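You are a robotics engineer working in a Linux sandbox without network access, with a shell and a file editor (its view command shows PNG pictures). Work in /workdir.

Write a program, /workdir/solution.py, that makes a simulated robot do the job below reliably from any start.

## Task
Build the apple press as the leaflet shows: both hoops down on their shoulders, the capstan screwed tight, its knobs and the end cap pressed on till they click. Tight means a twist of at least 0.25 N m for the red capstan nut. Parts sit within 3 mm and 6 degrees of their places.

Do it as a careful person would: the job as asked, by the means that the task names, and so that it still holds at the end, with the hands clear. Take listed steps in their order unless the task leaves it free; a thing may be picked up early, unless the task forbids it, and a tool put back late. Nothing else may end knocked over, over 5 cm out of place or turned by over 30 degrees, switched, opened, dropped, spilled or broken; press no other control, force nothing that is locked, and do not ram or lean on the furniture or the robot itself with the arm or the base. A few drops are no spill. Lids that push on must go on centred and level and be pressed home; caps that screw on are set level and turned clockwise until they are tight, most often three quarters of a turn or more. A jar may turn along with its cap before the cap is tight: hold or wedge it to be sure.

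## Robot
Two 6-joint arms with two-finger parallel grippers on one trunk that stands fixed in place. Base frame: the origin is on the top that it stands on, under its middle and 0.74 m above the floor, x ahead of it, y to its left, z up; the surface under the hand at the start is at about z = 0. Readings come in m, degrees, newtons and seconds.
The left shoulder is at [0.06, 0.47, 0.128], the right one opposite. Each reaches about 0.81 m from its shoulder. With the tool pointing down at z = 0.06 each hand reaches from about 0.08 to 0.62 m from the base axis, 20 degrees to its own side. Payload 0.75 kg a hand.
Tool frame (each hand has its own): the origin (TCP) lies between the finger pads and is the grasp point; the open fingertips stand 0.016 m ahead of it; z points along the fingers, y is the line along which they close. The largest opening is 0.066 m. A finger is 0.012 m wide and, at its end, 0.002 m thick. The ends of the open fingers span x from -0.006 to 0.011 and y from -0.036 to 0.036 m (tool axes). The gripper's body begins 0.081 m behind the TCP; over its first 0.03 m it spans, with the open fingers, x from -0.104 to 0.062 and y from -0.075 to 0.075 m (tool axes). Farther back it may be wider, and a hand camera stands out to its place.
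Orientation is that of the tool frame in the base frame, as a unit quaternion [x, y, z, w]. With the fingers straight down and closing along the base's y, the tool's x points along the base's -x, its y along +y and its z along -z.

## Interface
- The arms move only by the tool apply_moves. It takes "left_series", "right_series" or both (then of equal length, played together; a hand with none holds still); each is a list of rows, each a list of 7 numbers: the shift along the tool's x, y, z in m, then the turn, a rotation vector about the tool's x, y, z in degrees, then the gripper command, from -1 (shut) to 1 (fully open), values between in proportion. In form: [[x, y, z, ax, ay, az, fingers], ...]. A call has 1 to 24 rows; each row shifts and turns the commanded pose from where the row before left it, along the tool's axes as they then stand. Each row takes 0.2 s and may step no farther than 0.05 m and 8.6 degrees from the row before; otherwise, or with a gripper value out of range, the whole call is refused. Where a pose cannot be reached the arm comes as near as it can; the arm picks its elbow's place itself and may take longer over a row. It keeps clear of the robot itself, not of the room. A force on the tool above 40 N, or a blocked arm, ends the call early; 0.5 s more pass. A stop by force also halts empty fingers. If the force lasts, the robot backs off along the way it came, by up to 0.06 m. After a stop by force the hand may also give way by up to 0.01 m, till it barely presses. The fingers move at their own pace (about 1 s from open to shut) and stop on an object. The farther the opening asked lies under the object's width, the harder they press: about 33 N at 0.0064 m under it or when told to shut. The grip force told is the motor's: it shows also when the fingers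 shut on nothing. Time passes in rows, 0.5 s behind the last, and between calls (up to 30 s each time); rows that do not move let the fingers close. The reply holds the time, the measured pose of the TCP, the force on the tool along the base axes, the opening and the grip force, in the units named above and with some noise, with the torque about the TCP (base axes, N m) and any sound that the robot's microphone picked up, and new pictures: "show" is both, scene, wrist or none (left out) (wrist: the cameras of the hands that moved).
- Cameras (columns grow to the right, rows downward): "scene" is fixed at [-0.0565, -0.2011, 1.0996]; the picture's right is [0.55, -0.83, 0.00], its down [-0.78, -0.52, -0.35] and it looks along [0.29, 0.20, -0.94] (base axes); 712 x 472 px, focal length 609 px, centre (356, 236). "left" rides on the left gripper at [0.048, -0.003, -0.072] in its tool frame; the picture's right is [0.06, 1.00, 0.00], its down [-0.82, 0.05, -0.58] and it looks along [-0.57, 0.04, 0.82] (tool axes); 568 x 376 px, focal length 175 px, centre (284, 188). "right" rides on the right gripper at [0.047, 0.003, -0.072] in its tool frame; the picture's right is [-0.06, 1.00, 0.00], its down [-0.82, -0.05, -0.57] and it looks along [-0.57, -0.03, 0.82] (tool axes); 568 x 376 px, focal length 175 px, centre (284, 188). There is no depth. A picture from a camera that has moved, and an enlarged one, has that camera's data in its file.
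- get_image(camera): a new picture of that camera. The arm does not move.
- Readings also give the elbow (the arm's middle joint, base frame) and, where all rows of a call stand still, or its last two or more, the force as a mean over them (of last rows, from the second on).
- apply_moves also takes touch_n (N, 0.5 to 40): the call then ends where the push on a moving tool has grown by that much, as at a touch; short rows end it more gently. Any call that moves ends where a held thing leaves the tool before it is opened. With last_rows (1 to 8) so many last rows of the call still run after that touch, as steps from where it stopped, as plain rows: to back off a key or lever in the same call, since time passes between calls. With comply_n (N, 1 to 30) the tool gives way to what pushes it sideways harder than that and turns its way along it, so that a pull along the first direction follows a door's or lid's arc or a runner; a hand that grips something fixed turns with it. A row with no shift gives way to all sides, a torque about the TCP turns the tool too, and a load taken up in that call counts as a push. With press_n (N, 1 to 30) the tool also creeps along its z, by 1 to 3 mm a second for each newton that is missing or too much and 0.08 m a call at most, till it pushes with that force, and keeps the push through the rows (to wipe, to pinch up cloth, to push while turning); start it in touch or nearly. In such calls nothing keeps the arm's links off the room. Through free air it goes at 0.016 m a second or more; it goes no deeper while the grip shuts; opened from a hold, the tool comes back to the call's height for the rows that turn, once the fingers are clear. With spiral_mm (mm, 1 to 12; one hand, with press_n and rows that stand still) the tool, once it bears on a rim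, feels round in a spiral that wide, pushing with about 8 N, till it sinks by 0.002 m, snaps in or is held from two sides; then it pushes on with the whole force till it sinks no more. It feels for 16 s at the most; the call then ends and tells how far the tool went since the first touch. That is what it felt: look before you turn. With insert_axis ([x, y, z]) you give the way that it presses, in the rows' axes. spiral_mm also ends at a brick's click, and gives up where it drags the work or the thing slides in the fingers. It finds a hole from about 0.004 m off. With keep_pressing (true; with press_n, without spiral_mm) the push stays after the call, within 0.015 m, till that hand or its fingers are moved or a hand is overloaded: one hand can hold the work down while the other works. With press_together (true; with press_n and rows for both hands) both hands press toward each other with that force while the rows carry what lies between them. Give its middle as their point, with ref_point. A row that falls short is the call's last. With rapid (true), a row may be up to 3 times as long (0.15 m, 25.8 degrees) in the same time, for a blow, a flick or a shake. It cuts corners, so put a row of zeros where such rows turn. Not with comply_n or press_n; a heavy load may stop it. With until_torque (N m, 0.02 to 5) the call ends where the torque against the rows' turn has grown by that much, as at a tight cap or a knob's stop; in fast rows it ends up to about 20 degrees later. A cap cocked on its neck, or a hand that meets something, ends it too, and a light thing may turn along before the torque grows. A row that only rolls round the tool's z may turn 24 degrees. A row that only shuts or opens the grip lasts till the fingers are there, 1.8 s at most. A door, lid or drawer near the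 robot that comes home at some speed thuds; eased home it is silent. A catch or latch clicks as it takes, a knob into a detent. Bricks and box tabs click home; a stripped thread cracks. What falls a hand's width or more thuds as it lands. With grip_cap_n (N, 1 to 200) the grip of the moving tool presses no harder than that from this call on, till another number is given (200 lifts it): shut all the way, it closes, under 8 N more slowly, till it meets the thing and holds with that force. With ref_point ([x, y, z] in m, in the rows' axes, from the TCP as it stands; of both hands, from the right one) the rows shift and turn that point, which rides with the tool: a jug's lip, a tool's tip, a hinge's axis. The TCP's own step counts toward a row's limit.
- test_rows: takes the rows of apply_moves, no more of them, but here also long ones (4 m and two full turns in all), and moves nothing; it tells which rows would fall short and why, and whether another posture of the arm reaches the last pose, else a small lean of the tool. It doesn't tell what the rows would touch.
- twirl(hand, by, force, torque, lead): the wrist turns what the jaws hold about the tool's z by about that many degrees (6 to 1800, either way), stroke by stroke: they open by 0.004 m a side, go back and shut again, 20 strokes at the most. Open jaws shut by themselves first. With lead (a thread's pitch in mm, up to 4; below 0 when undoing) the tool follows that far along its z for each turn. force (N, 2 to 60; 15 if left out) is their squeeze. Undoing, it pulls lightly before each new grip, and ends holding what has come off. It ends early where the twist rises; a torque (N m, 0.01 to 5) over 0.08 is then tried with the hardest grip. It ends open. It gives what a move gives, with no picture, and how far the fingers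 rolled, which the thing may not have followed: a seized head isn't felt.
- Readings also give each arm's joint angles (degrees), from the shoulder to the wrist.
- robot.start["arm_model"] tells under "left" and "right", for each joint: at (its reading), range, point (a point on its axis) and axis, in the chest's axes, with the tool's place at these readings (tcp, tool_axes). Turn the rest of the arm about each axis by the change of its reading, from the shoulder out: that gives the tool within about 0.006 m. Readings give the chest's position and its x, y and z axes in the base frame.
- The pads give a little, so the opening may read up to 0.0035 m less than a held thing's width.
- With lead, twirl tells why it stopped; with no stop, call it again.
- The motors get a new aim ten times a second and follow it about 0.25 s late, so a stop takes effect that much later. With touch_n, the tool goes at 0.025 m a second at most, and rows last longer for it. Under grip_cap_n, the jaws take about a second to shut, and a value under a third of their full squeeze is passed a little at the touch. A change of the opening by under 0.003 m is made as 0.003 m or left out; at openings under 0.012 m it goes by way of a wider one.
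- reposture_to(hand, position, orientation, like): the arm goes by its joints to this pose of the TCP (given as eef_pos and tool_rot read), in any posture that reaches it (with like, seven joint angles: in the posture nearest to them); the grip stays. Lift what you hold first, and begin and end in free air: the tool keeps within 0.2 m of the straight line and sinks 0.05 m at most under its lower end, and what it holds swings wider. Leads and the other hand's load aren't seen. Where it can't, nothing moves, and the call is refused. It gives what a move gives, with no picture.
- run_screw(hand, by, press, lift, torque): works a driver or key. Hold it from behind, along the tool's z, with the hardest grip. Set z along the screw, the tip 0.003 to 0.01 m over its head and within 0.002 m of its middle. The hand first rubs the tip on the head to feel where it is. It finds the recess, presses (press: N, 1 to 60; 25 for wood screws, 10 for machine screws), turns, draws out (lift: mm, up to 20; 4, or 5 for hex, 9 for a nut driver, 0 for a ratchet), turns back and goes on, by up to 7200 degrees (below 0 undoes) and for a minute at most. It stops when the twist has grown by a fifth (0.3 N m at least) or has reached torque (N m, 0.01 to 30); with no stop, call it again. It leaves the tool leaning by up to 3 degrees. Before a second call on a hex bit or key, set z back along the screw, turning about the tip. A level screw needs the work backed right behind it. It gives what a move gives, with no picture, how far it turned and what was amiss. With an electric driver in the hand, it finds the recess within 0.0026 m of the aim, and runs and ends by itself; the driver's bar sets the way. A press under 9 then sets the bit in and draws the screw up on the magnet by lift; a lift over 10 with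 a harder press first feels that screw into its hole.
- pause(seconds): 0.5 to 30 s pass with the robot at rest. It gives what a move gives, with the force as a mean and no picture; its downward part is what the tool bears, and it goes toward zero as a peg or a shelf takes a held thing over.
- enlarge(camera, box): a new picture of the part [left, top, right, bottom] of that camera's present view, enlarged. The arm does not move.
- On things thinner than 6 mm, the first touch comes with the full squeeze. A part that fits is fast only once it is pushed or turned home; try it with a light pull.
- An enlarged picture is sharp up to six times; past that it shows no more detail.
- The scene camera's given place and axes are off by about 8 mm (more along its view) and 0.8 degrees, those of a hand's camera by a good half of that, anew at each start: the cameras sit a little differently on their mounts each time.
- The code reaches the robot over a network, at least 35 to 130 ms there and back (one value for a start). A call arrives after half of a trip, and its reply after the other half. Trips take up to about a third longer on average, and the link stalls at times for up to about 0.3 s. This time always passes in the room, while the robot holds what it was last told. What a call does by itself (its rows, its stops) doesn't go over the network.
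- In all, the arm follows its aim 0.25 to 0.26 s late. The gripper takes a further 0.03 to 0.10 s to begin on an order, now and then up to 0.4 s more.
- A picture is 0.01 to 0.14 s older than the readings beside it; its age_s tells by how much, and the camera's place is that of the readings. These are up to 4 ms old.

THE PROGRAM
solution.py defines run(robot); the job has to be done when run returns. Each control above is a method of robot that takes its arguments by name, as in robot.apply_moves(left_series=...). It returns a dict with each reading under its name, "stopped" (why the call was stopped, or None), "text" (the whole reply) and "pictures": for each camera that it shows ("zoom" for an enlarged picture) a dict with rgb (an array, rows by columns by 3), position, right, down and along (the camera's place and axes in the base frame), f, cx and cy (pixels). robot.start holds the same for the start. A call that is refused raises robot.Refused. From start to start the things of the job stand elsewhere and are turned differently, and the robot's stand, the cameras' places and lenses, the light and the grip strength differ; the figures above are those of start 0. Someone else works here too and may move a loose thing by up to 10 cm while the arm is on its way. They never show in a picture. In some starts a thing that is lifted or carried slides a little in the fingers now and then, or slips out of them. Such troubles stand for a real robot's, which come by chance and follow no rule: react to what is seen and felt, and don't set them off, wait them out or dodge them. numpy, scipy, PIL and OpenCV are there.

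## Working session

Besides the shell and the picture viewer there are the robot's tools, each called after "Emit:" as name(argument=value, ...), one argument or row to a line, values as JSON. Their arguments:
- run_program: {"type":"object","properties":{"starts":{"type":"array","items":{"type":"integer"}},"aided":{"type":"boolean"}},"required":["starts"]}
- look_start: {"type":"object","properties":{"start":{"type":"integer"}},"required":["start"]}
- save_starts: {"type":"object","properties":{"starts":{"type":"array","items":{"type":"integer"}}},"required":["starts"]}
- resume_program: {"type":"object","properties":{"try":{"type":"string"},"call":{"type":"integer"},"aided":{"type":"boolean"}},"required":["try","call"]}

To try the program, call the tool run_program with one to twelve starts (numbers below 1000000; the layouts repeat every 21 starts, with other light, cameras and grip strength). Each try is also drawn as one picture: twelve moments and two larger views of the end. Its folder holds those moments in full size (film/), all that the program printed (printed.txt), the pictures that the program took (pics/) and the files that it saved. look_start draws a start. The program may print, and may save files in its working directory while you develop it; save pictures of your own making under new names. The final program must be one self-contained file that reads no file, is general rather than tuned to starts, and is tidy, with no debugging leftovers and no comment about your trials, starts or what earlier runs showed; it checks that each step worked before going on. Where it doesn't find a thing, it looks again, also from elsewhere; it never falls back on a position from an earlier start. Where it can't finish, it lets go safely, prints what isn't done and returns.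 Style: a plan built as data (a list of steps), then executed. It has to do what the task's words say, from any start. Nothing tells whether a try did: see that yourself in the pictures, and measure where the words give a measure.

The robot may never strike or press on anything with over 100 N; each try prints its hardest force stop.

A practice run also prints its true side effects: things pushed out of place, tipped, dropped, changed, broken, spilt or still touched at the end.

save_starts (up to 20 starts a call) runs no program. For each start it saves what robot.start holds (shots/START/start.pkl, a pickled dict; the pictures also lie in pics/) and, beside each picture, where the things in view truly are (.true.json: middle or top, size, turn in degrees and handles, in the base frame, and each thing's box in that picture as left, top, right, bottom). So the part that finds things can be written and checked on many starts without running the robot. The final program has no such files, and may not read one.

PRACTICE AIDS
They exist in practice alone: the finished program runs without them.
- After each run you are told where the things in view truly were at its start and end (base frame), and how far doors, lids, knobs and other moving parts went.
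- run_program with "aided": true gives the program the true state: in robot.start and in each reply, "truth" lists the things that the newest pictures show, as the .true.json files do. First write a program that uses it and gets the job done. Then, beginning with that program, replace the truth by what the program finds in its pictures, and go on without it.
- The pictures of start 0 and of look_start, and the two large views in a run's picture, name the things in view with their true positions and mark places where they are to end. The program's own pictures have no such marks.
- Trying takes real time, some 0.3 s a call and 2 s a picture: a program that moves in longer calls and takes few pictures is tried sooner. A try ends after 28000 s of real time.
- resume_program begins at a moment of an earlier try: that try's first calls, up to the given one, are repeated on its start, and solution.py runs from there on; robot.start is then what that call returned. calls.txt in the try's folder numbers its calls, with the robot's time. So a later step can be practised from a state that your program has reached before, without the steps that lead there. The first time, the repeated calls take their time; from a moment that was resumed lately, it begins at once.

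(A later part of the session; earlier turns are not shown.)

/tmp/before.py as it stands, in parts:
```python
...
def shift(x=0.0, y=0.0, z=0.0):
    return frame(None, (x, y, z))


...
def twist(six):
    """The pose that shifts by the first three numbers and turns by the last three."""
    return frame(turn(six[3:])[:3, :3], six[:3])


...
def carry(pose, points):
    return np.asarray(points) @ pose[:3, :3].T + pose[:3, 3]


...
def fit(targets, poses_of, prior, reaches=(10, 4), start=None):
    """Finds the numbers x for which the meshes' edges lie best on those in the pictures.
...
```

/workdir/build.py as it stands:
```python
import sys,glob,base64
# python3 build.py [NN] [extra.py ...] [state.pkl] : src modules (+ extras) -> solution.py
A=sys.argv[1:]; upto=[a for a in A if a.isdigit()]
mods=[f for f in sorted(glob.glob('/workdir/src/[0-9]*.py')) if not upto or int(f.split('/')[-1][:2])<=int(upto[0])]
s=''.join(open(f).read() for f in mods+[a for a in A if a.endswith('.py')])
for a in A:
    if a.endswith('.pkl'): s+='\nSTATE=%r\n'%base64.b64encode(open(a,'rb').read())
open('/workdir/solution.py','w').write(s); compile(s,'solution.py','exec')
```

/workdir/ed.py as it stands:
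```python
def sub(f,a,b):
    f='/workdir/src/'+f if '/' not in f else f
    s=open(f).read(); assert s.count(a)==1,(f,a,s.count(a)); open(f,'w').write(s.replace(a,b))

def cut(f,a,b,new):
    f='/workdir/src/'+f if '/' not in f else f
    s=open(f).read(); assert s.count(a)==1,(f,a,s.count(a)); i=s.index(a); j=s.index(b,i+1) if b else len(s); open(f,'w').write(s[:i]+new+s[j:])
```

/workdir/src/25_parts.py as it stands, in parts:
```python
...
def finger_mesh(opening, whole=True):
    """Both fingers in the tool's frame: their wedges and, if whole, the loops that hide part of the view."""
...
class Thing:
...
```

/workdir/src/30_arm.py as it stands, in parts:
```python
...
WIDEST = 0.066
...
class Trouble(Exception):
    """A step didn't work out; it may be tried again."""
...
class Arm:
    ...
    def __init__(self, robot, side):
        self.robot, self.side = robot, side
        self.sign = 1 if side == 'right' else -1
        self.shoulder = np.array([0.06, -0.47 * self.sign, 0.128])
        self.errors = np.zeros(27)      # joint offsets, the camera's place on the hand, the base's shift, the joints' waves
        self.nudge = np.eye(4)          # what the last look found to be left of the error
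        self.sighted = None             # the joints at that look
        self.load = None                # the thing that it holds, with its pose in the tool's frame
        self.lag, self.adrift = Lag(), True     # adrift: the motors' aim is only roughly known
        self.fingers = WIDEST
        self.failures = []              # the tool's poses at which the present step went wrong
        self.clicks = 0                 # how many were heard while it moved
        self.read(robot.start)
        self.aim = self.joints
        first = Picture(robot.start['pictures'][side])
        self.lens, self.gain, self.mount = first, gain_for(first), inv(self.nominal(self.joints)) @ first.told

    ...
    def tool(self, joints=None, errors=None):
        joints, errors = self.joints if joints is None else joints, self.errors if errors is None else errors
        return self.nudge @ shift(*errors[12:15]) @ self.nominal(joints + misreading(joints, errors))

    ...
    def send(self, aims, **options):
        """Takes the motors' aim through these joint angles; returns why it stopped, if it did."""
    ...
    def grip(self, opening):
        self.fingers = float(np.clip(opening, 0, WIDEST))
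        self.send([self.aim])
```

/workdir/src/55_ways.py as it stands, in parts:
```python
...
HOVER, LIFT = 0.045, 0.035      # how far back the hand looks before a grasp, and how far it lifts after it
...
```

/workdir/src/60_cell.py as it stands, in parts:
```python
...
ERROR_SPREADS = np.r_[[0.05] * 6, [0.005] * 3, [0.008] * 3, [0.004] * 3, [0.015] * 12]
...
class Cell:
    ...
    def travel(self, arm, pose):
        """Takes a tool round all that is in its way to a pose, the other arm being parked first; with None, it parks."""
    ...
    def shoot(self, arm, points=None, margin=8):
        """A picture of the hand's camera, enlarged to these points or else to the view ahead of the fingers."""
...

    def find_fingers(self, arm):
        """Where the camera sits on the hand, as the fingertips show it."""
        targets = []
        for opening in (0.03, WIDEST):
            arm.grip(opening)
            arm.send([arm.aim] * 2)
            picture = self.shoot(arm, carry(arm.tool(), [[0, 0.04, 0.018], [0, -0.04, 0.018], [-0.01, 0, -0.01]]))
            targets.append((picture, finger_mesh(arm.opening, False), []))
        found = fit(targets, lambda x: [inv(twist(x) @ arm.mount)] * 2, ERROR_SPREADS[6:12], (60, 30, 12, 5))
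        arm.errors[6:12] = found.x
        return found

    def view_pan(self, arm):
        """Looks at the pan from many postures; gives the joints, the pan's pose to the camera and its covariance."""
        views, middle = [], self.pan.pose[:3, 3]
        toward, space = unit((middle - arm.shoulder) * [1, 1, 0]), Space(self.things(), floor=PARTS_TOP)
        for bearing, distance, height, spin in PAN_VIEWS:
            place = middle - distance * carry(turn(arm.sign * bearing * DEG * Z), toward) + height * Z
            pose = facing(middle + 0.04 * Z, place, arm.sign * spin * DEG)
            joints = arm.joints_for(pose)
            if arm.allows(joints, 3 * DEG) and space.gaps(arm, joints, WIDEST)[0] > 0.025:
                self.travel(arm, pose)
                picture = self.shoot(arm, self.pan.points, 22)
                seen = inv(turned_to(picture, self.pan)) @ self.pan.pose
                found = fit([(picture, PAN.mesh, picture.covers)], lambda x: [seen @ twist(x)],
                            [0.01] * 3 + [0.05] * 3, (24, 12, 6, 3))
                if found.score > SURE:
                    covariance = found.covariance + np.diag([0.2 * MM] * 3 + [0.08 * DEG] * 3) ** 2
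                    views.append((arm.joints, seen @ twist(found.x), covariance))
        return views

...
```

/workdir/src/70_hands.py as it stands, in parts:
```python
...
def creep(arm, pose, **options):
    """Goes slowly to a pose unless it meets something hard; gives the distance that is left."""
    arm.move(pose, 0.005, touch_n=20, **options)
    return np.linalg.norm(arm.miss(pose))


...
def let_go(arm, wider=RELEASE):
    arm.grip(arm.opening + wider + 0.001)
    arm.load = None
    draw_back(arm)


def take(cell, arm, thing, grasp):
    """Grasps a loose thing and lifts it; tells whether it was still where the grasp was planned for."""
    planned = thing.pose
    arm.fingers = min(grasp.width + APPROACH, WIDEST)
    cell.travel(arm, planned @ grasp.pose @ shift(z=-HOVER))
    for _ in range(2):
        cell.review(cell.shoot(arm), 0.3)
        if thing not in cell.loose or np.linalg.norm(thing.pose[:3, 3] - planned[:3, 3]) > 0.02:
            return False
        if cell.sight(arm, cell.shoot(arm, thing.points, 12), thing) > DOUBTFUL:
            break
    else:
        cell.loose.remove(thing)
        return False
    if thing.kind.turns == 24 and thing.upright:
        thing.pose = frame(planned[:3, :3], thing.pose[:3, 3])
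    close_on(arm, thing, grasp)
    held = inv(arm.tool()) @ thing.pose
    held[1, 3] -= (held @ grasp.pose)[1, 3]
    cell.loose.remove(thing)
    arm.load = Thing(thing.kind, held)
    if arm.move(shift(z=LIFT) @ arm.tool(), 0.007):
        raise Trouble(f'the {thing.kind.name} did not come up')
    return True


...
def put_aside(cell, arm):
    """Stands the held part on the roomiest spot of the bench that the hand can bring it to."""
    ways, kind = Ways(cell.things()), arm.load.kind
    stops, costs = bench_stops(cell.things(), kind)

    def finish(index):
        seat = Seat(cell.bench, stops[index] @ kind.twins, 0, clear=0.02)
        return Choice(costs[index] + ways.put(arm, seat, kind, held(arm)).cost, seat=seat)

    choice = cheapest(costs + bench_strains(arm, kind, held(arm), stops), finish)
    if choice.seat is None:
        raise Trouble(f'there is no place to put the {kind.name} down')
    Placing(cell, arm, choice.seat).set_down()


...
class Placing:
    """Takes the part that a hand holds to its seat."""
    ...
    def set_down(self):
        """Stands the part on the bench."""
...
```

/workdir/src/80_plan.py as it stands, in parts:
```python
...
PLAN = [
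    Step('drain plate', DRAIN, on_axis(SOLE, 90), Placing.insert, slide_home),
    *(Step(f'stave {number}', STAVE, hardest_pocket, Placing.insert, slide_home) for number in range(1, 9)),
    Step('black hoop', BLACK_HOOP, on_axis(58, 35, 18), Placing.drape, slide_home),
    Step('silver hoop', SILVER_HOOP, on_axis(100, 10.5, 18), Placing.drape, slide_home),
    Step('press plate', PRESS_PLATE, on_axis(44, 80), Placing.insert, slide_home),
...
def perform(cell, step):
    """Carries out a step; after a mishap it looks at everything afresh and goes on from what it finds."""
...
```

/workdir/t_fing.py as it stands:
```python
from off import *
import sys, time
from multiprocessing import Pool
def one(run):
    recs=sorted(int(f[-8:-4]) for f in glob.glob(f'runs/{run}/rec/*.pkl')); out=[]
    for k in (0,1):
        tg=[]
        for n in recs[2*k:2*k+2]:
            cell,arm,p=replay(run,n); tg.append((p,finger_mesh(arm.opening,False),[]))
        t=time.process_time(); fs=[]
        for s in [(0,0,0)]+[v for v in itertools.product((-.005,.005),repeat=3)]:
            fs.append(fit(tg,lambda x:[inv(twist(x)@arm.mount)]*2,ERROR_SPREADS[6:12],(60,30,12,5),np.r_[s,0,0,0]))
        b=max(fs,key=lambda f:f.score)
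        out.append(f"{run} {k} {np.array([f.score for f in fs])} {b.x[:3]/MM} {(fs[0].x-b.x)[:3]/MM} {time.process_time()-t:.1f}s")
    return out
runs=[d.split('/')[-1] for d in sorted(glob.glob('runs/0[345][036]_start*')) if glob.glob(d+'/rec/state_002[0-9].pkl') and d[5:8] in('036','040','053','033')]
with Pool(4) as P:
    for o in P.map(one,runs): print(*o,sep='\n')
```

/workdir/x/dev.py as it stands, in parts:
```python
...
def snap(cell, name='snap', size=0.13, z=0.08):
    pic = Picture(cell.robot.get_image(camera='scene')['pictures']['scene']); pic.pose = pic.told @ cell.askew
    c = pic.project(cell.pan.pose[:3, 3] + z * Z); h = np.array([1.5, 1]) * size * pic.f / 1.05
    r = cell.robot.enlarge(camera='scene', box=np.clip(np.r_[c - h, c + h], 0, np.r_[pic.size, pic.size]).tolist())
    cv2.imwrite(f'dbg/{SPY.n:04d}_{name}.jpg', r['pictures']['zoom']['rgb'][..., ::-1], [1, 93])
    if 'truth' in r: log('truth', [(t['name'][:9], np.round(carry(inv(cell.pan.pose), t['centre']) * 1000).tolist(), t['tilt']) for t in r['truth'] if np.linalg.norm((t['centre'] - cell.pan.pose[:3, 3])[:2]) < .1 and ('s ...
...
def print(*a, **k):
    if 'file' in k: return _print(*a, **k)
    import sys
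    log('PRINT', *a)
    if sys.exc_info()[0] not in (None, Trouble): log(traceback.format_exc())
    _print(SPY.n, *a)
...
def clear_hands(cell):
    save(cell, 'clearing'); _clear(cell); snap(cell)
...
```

```bash
cd /workdir && cp -r src old/src_053 && python3 - <<'E'
from ed import *
cut('src/60_cell.py','    def find_fingers(self, arm):','    def view_pan(self, arm):','''    def find_fingers(self, arm):
        """Where the camera sits on the hand, as the fingertips show it."""
        starts = [np.r_[place, 0, 0, 0] for place in itertools.product((0, -0.006, 0.006), repeat=3)]
        for margin in (12, 25, 45):
            targets = []
            for opening in (0.03, WIDEST):
                arm.grip(opening)
                arm.send([arm.aim] * 2)
                tips = carry(arm.tool(), [[0, 0.04, 0.018], [0, -0.04, 0.018], [-0.01, 0, -0.01]])
                targets.append((self.shoot(arm, tips, margin), finger_mesh(arm.opening, False), []))
            found = max((fit(targets, lambda x: [inv(twist(x) @ arm.mount)] * 2, ERROR_SPREADS[6:12], (60, 30, 12, 5), start)
                         for start in starts), key=lambda option: np.dot(option.scores, option.counts))
            if found.score > 0.55:
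                arm.errors[6:12] = found.x
                return found
        raise Trouble(f'the {arm.side} fingers do not show in their camera')

''')
sub('src/30_arm.py',"""        self.lag, self.adrift""","""        self.source = None              # the tool's pose at which it took that thing
        self.lag, self.adrift""")
sub('src/70_hands.py',"""    arm.load = Thing(thing.kind, held)
""","""    arm.load, arm.source = Thing(thing.kind, held), arm.tool()
""")
sub('src/70_hands.py','''    """Stands the held part on the roomiest spot of the bench that the hand can bring it to."""''','''    """Stands the held part on the roomiest spot of the bench that the hand can bring it to, or else where it came from."""''')
sub('src/70_hands.py',"""    if choice.seat is None:
        raise Trouble(f'there is no place to put the {kind.name} down')
    Placing(cell, arm, choice.seat).set_down()
""","""    if choice.seat:
        with contextlib.suppress(Trouble):
            Placing(cell, arm, choice.seat).set_down()
    if arm.load:
        cell.travel(arm, shift(z=LIFT) @ arm.source)
        creep(arm, arm.source, free=False)
        let_go(arm)
""")
E
sed -i 's/b=max(fs,key=lambda f:f.score)/b=max(fs,key=lambda f:np.dot(f.scores,f.counts))/; s/for s in \[(0,0,0)\].*/for s in itertools.product((0,-.006,.006),repeat=3):/; s/{np.array(\[f.score for f in fs\])}/{b.score:.2f} {max(f.score for f in fs):.2f} {sum(f.score>b.score-.03 for f in fs)} second {max([f.score for f in fs if np.abs(f.x-b.x)[:3].max()>.001],default=0):.2f}/' t_fing.py; python3 t_fing.py > /tmp/f.txt; sort -k3 -n /tmp/f.txt | head -5; sort -k5 -n /tmp/f.txt | head -4; sort -k7 -n -r /tmp/f.txt | head -5; awk '$3!=$4' /tmp/f.txt | head
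```

```text
036_start23 1 0.77 0.77 16 second 0.42 [-2.95  4.24  1.38] [0. 0. 0.] 1.1s
033_start0 0 0.78 0.78 22 second 0.46 [ 4.33 -1.58 -2.37] [ 0. -0.  0.] 1.2s
033_start0 1 0.78 0.78 18 second 0.39 [ 1.52 -4.49 -4.93] [-0.  0.  0.] 1.1s
036_start18 0 0.78 0.78 21 second 0.32 [-3.32  0.51  0.29] [ 0. -0. -0.] 1.2s
033_start5 1 0.79 0.79 16 second 0.30 [-1.49  6.62 -2.34] [-0. -0. -0.] 1.1s
053_start62 1 0.85 0.85 9 second 0.46 [-8.94 -5.99  3.14] [  8.29   6.9  -20.6 ] 1.0s
033_start1 1 0.89 0.89 11 second 0.69 [-9.41 -0.32  3.65] [-0.  0. -0.] 1.1s
040_start26 0 0.86 0.86 12 second 0.47 [-5.38 -1.45 -5.49] [ 0. -0.  0.] 1.1s
040_start35 0 0.84 0.84 13 second 0.69 [-9.14  0.63  8.71] [-0.  0. -0.] 1.0s
040_start35 0 0.84 0.84 13 second 0.69 [-9.14  0.63  8.71] [-0.  0. -0.] 1.0s
033_start1 1 0.89 0.89 11 second 0.69 [-9.41 -0.32  3.65] [-0.  0. -0.] 1.1s
033_start12 1 0.82 0.82 17 second 0.68 [-6.36  1.05  0.81] [ 0. -0. -0.] 1.1s
040_start29 1 0.85 0.85 16 second 0.64 [-7.08 -0.83  3.41] [ 0. -0.  0.] 1.0s
040_start28 0 0.85 0.85 20 second 0.61 [-5.65 -0.78  5.3 ] [-0. -0. -0.] 1.1s
033_start11 1 0.87 0.88 27 second 0.00 [0.79 0.68 1.33] [-0.  0. -0.] 1.1s
036_start27 1 0.86 0.87 18 second 0.56 [-5.69 -1.6   2.13] [ 0. -0. -0.] 1.0s
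036_start28 1 0.80 0.81 23 second 0.39 [-0.09  2.59 -2.54] [-0.   -0.    0.01] 1.1s
040_start37 1 0.87 0.88 25 second 0.33 [ 1.67 -1.14 -4.63] [-0. -0. -0.] 1.1s
053_start52 1 0.83 0.84 23 second 0.47 [ 2.74  2.43 -6.84] [ 0. -0. -0.] 1.1s
053_start53 0 0.85 0.86 20 second 0.46 [-0.26  2.66  1.56] [-0. -0. -0.] 1.1s
053_start54 0 0.81 0.82 22 second 0.35 [ 2.07 -3.35 -3.06] [-0.  0. -0.] 1.1s
053_start54 1 0.86 0.87 23 second 0.32 [-1.78  1.04  1.48] [ 0. -0. -0.] 1.1s
053_start60 0 0.86 0.87 18 second 0.31 [-0.84  3.53 -1.92] [-0.    0.    0.01] 1.1s
053_start61 0 0.82 0.83 22 second 0.26 [-3.87  0.6   0.61] [-0.    0.    0.02] 1.1s
```

```bash
cd /workdir && python3 - <<'E'
from ed import *
sub('src/60_cell.py',"for margin in (12, 25, 45):","for margin, least in ((12, 0.72), (25, 0.65), (45, 0.55)):")
sub('src/60_cell.py',"if found.score > 0.55:","if found.score > least:")
E
cat > x/e52.py <<'E'


def experiment(cell):
    arm = cell.arms[0]; arm.source = shift(z=-0.027) @ arm.tool(); cell.arms[1].source = None
    clear_hands(cell)
    perform(cell, PLAN[len(cell.built)]); snap(cell); clear_hands(cell); print('DONE', len(cell.built))
E
python3 build.py x/dev.py x/e52.py runs/053_start62/state_0599.pkl && python3 lint.py
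```

```text
unused local hardest_pocket kind
unused local __init__ SPY
unused attr last 2283
2415 lines; longest [193, 204, 211, 215, 229, 298, 309, 12329] 20
```

Emit:
resume_program(
  try="053_start62",
  call=599,
)

```text
start 62: the program ran to its end; ended at 1138 s after 256 calls; force stops 0; side effects: none; picture: runs/054_start62/film.png
truly, at the start (base frame, m): red press pan middle [0.399, -0.035, 0.086], turned -98.0 degrees; oak stave middle [0.105, 0.149, 0.049], turned -176.0 degrees; oak stave middle [0.189, -0.004, 0.049], turned -65.0 degrees; oak stave middle [0.241, -0.05, 0.049], turned -105.0 degrees; oak stave middle [0.21, 0.061, 0.049], turned -144.0 degrees; oak stave middle [0.244, 0.004, 0.049], turned 100.0 degrees; oak stave middle [0.499, 0.206, 0.049], turned 48.0 degrees; oak stave middle [0.105, 0.315, 0.049], turned -62.0 degrees; oak stave middle [0.157, 0.115, 0.049], turned 92.0 degrees; steel drain plate middle [0.198, -0.166, 0.009], turned -82.0 degrees; black hoop middle [0.309, -0.444, 0.009], turned 170.0 degrees; silver hoop middle [0.515, 0.323, 0.007], turned -6.0 degrees; wooden press plate middle [0.357, -0.246, 0.014], turned -62.0 degrees; round beech block middle [0.358, 0.113, 0.014], turned -80.0 degrees; round beech block middle [0.46, 0.142, 0.014], turned -77.0 degrees; brass thrust washer middle [0.48, -0.268, 0.005], turned -146.0 degrees
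truly, at the end (base frame, m): red press pan middle [0.399, -0.035, 0.086], turned -98.0 degrees; oak stave middle [0.417, 0.018, 0.075], turned -8.0 degrees; oak stave middle [0.464, -0.044, 0.075], turned -97.0 degrees; oak stave middle [0.365, -0.07, 0.075], turned 127.0 degrees; oak stave middle [0.402, -0.092, 0.075], turned 173.0 degrees; oak stave middle [0.454, -0.003, 0.075], turned -53.0 degrees; oak stave middle [0.443, -0.08, 0.075], turned -143.0 degrees; oak stave middle [0.355, -0.029, 0.075], turned 82.0 degrees; oak stave middle [0.376, 0.008, 0.075], turned 37.0 degrees; steel drain plate middle [0.409, -0.036, 0.035], turned -75.0 degrees; black hoop middle [0.309, -0.444, 0.009], turned 170.0 degrees; silver hoop middle [0.515, 0.323, 0.007], turned -6.0 degrees; wooden press plate middle [0.357, -0.246, 0.014], turned -62.0 degrees; round beech block middle [0.358, 0.113, 0.014], turned -80.0 degrees; round beech block middle [0.46, 0.142, 0.014], turned -77.0 degrees; brass thrust washer middle [0.48, -0.268, 0.005], turned -146.0 degrees
642 stave 8: the fingers missed the stave
700 stave 8: the fingers missed the stave
737 stave 8: the stave slipped out of the fingers
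774 stave 8: the fingers missed the stave
855 DONE 9
```

```bash
cd /workdir && grep -v -e '    miss' runs/054_start62/log.txt | cut -c1-190 | sed -n 1,14p;  grep -v -e '  apply' -e '  repos' -e '    miss' -e 'sight' -e line_up runs/054_start62/log.txt | cut -c1-200 | head -70
```

```text
599 804s ===== clearing
600 805s   repos l n=0  p=[272.9   6.4  46. ] F=[-0.8  2.7 -1. ] T=[-0.01  0.   -0.02] o=31.0 
601 807s   apply l n=8  p=[273.5   7.   90.6] F=[-0.4  1.8 -2. ] T=[-0.07 -0.03 -0.06] o=31.0 
602 808s   repos l n=0  p=[273.5   6.9  90.7] F=[-0.2  1.7 -1.4] T=[ 0.05 -0.05  0.01] o=31.0 
603 810s   apply l n=8  p=[271.5   6.6  53.1] F=[-0.6  1.1 -1.2] T=[-0.05  0.01  0.01] o=31.0 
604 813s   apply l n=7 {'touch_n': 20} p=[274.2   5.   23.6] F=[-1.4  1.2  6.7] T=[ 0.04 -0.13  0.05] o=31.0 
605 814s   apply l n=1  p=[274.5   6.8  23.7] F=[-0.49  2.81 -0.24] T=[-0.11 -0.04 -0.02] o=40.9 
606 817s   apply l n=9  p=[245.1   5.1  58.7] F=[ 0.1 -1.2 -0.6] T=[-0.03  0.08 -0.04] o=40.9 
607 818s   repos l n=0  p=[245.1   5.   58.8] F=[ 0.6  1.2 -0.7] T=[-0.01  0.03 -0.02] o=40.9 
608 823s   apply l n=24  p=[375.  487.2 255. ] F=[ 4.6 -0.8  1.3] T=[ 0.02 -0.02 -0.05] o=40.9 
609 826s   apply l n=11  p=[275.6 569.7 287.3] F=[2.1 0.6 1.1] T=[-0.01  0.05 -0.04] o=40.9 
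628 826s review: lost [('block', [354.0, 106.0, 14.0])] new [('stave', 0.81, [276.0, 7.0, 10.0])] moved [0. 0. 0. 0. 0. 0. 0. 0. 0.] missing ['block']
629 830s   repos l n=0  p=[275.5 569.7 287.1] F=[0.7 1.5 1. ] T=[-0.03  0.01 -0.02] o=40.9 
630 835s   apply l n=22  p=[334.   71.  192.2] F=[ 0.   0.5 -0.7] T=[0.02 0.08 0.  ] o=65.9 
599 804s ===== clearing
628 826s review: lost [('block', [354.0, 106.0, 14.0])] new [('stave', 0.81, [276.0, 7.0, 10.0])] moved [0. 0. 0. 0. 0. 0. 0. 0. 0.] missing ['block']
631 835s review: lost [] new [('block', 0.77, [356.0, 105.0, 14.0])] moved [1. 0.] missing []
631 835s TAKE right stave [228.37   5.89   0.  ][-126.75   -1.17 -126.75] tool z [ 0.5   0.01 -0.87] w 0.032100000000000004
637 851s review: lost [] new [] moved [6. 5.] missing []
642 858s PRINT stave 8: the fingers missed the stave
642 858s ===== clearing
666 870s review: lost [('block', [361.0, 105.0, 14.0])] new [] moved [0. 0. 0. 0. 0. 1. 0. 0. 0. 6.] missing ['block']
669 878s review: lost [] new [('block', 0.78, [356.0, 105.0, 14.0])] moved [1. 1.] missing []
669 878s TAKE left stave [228.6    5.85   0.  ][-126.71   -1.25 -126.71] tool z [ 0.5   0.01 -0.87] w 0.032100000000000004
672 885s review: lost [] new [] moved [1. 2.] missing []
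678 893s gauge stave 0.63 [1.3  0.15 0.82][-0.29 -0.63  0.14]
682 906s gauge stave 0.75 [ 0.01 -0.01  0.01][-0.05 -0.16 -0.07]
687 914s TAKE right stave [207.09 -81.44   0.  ][ 23.51 -87.75  23.51] tool z [ 0.56  0.32 -0.77] w 0.032100000000000004
694 933s review: lost [] new [] moved [11.  8.] missing []
700 941s PRINT stave 8: the fingers missed the stave
700 941s ===== clearing
724 954s review: lost [('block', [354.0, 105.0, 14.0])] new [] moved [ 0.  0.  0. 11.  0.  1.  0.  0.  0.  7.] missing ['block']
727 962s review: lost [] new [('block', 0.77, [356.0, 105.0, 14.0])] moved [2. 0.] missing []
727 962s TAKE right stave [207.69 -83.58   0.  ][ 25.45 -87.36  25.45] tool z [ 0.42  0.27 -0.87] w 0.032100000000000004
732 975s review: lost [] new [] moved [5.] missing []
737 982s PRINT stave 8: the stave slipped out of the fingers
737 982s ===== clearing
760 990s review: lost [('block', [356.0, 105.0, 14.0])] new [('stave', 0.69, [163.0, -105.0, 10.0])] moved [0. 0. 0. 0. 0. 2. 0. 0. 0.] missing ['block']
763 998s review: lost [] new [('block', 0.78, [356.0, 105.0, 14.0])] moved [2. 1.] missing []
763 998s TAKE right stave [205.04 -82.07   0.  ][ 22.34 -87.97  22.34] tool z [ 0.3   0.16 -0.94] w 0.032100000000000004
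769 1015s review: lost [] new [] moved [12. 12.] missing []
774 1022s PRINT stave 8: the fingers missed the stave
774 1022s ===== clearing
798 1034s review: lost [('block', [356.0, 105.0, 14.0])] new [] moved [ 0.  0.  0. 12.  0.  2.  0.  0.  0. 10.] missing ['block']
801 1042s review: lost [] new [('block', 0.79, [356.0, 104.0, 14.0])] moved [1. 1.] missing []
801 1042s TAKE right stave [206.42 -84.16   0.  ][ 23.32 -87.79  23.32] tool z [ 0.56  0.32 -0.77] w 0.032100000000000004
806 1055s review: lost [] new [] moved [4.] missing []
813 1064s gauge stave 0.66 [0.28 4.19 0.77][ 2.41 -0.38  1.92]
817 1075s gauge stave 0.70 [ 0.07  0.04 -0.13][ 0.02  0.19 -0.05]
821 1082s TAKE left stave [104.54 121.42   0.  ][  0.   0. -30.] tool z [-0.25 -0.43 -0.87] w 0.011
828 1097s review: lost [] new [] moved [14.] missing []
834 1105s gauge stave 0.65 [ 0.04  0.13 -0.42][ 0.16 -0.1   0.25]
837 1114s gauge stave 0.54 [0.04 0.05 0.27][-0.14  0.09  0.01]
842 1120s gauge stave 0.53 [0.   0.02 0.  ][-0.04  0.05  0.04]
845 1127s feel_in True [-0.11  1.08  6.2 ] tilt [0.38 0.13 0.05] drop 0.008 (0.035, 0, 0.005)
845 1127s insert None [-0.11  1.08  6.2 ] tilt [0.38 0.13 0.05] drop 0.008 (0.035, 0, 0.005)
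848 1130s examine stave 0.58 moved [ 0.23 -0.32 -0.02][-0.1  -0.28 -0.4 ] at [32.92 32.46 25.98][ 0.01 -0.31 44.6 ]
850 1130s ===== clearing
855 1138s PRINT DONE 9
855 1138s cpu 26.986057414
```

```bash
cd /workdir; grep -h "left the tool" runs/03[2-6]_*/log.txt runs/040_*/log.txt runs/053_*/log.txt | sed 's/F=.*o=/o=/' | cut -c1-150 | awk '{print}' | head -70; grep -h "slipped" runs/041_*/printed.txt | sort | uniq -c
```

```text
117 184s   apply r n=9  p=[165.5 -32.5 126.6] o=0.0 stopped in row 8 (right hand): the held thing left the tool; the commanded pose is now the measure
249 392s   apply l n=8  p=[ 41.6 338.2 130.3] o=0.0 stopped in row 6 (left hand): the held thing left the tool; the commanded pose is now the measured
472 832s   apply l n=9  p=[335.7  97.4  68.4] o=15.8 stopped in row 9 (left hand): the held thing left the tool; the commanded pose is now the measure
112 147s   apply r n=9  p=[ 146.5 -206.6   59.5] o=0.0 stopped in row 6 (right hand): the held thing left the tool; the commanded pose is now the meas
330 515s   apply l n=8  p=[ 44.3 338.  131.9] o=0.0 stopped in row 6 (left hand): the held thing left the tool; the commanded pose is now the measured
361 538s   apply l n=8  p=[ 47.3 340.8 132.7] o=0.0 stopped in row 6 (left hand): the held thing left the tool; the commanded pose is now the measured
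392 560s   apply l n=8  p=[ 42.9 340.9 132.6] o=0.0 stopped in row 6 (left hand): the held thing left the tool; the commanded pose is now the measured
358 581s   apply l n=21  p=[157.4 249.2 198.8] o=0.0 stopped in row 5 (left hand): the held thing left the tool; the commanded pose is now the measure
424 688s   apply r n=19  p=[113.4 -98.6 136.3] o=0.0 stopped in row 6 (right hand): the held thing left the tool; the commanded pose is now the measur
115 151s   apply l n=19  p=[244.1 -28.9 163.8] o=0.0 stopped in row 7 (left hand): the held thing left the tool; the commanded pose is now the measure
370 585s   apply l n=24  p=[378.4 425.6 204.2] o=0.0 stopped in row 6 (left hand): the held thing left the tool; the commanded pose is now the measure
614 994s   apply r n=20  p=[ 474.  -105.6  155.1] o=0.0 stopped in row 6 (right hand): the held thing left the tool; the commanded pose is now the mea
298 492s   apply r n=8  p=[467.2  66.4 128.8] o=0.0 stopped in row 5 (right hand): the held thing left the tool; the commanded pose is now the measure
495 915s   apply l n=8  p=[451.  211.6  65.2] o=27.7 stopped in row 8 (left hand): the held thing left the tool; the commanded pose is now the measure
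402 719s   apply r n=8  p=[ 242.  -198.1   69.6] o=0.0 stopped in row 8 (right hand): the held thing left the tool; the commanded pose is now the meas
484 873s   apply l n=9  p=[213.1 349.   59.7] o=23.8 stopped in row 6 (left hand): the held thing left the tool; the commanded pose is now the measure
323 524s   apply l n=8  p=[ 35.8 330.4 124.5] o=0.0 stopped in row 6 (left hand): the held thing left the tool; the commanded pose is now the measured
316 505s   apply r n=9  p=[ 425.9 -139.4   62.1] o=0.0 stopped in row 9 (right hand): the held thing left the tool; the commanded pose is now the meas
251 444s   apply l n=20  p=[424.  156.9 165.1] o=0.0 stopped in row 6 (left hand): the held thing left the tool; the commanded pose is now the measure
435 776s   apply l n=8  p=[432.  281.3  56.4] o=0.0 stopped in row 6 (left hand): the held thing left the tool; the commanded pose is now the measured
194 299s   apply l n=8  p=[374.  402.5 128.9] o=0.0 stopped in row 7 (left hand): the held thing left the tool; the commanded pose is now the measured
185 276s   apply r n=9  p=[151.  128.9 131.8] o=0.0 stopped in row 7 (right hand): the held thing left the tool; the commanded pose is now the measure
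228 364s   apply r n=9  p=[181.    0.9 122.6] o=0.0 stopped in row 6 (right hand): the held thing left the tool; the commanded pose is now the measure
530 882s   apply r n=9  p=[ 409.2 -148.    54. ] o=0.0 stopped in row 8 (right hand): the held thing left the tool; the commanded pose is now the meas
778 1353s   apply l n=3  p=[411.8  54.3 171. ] o=9.4 stopped in row 3 (left hand): the held thing left the tool; the commanded pose is now the measure
197 301s   apply r n=8  p=[ 49.9 135.  124.6] o=0.0 stopped in row 6 (right hand): the held thing left the tool; the commanded pose is now the measure
372 586s   apply l n=8  p=[ 34.8 330.1 115.1] o=0.0 stopped in row 7 (left hand): the held thing left the tool; the commanded pose is now the measured
506 798s   apply r n=9  p=[ 345.4 -156.7   62.3] o=0.0 stopped in row 5 (right hand): the held thing left the tool; the commanded pose is now the meas
116 168s   apply r n=24  p=[ 201.8 -112.6  217.5] o=0.0 heard: thud stopped in row 9 (right hand): the held thing left the tool; the commanded pose is
424 682s   apply l n=8  p=[513.2 339.9  53.6] o=0.0 stopped in row 8 (left hand): the held thing left the tool; the commanded pose is now the measured
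450 771s   apply l n=9  p=[489.2 185.1  66.7] o=36.9 stopped in row 8 (left hand): the held thing left the tool; the commanded pose is now the measure
128 168s   apply r n=8  p=[ 225.5 -209.2   58.9] o=0.0 stopped in row 6 (right hand): the held thing left the tool; the commanded pose is now the meas
430 671s   apply r n=20  p=[ 342.8 -345.7  104.2] o=0.0 stopped in row 4 (right hand): the held thing left the tool; the commanded pose is now the mea
494 750s   apply l n=22  p=[509.3 241.1 177.1] o=0.0 stopped in row 9 (left hand): the held thing left the tool; the commanded pose is now the measure
534 789s   apply l n=23  p=[549.  229.7 173. ] o=0.0 stopped in row 8 (left hand): the held thing left the tool; the commanded pose is now the measure
      1 capstan: the capstan slipped out of the fingers
      1 lower block: the block slipped out of the fingers
      1 silver hoop: the silver hoop slipped out of the fingers
      1 stave 1: the stave slipped out of the fingers
      1 stave 8: the stave slipped out of the fingers
      1 washer: the washer slipped out of the fingers
```

```bash
cd /workdir && python3 build.py && python3 lint.py && cp solution.py old/final_055.py && cp -r src old/src_055 && python3 build.py x/dev.py
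```

```text
unused local hardest_pocket kind
2269 lines; longest [129, 129, 129, 129, 130, 130, 130, 130] 0
```

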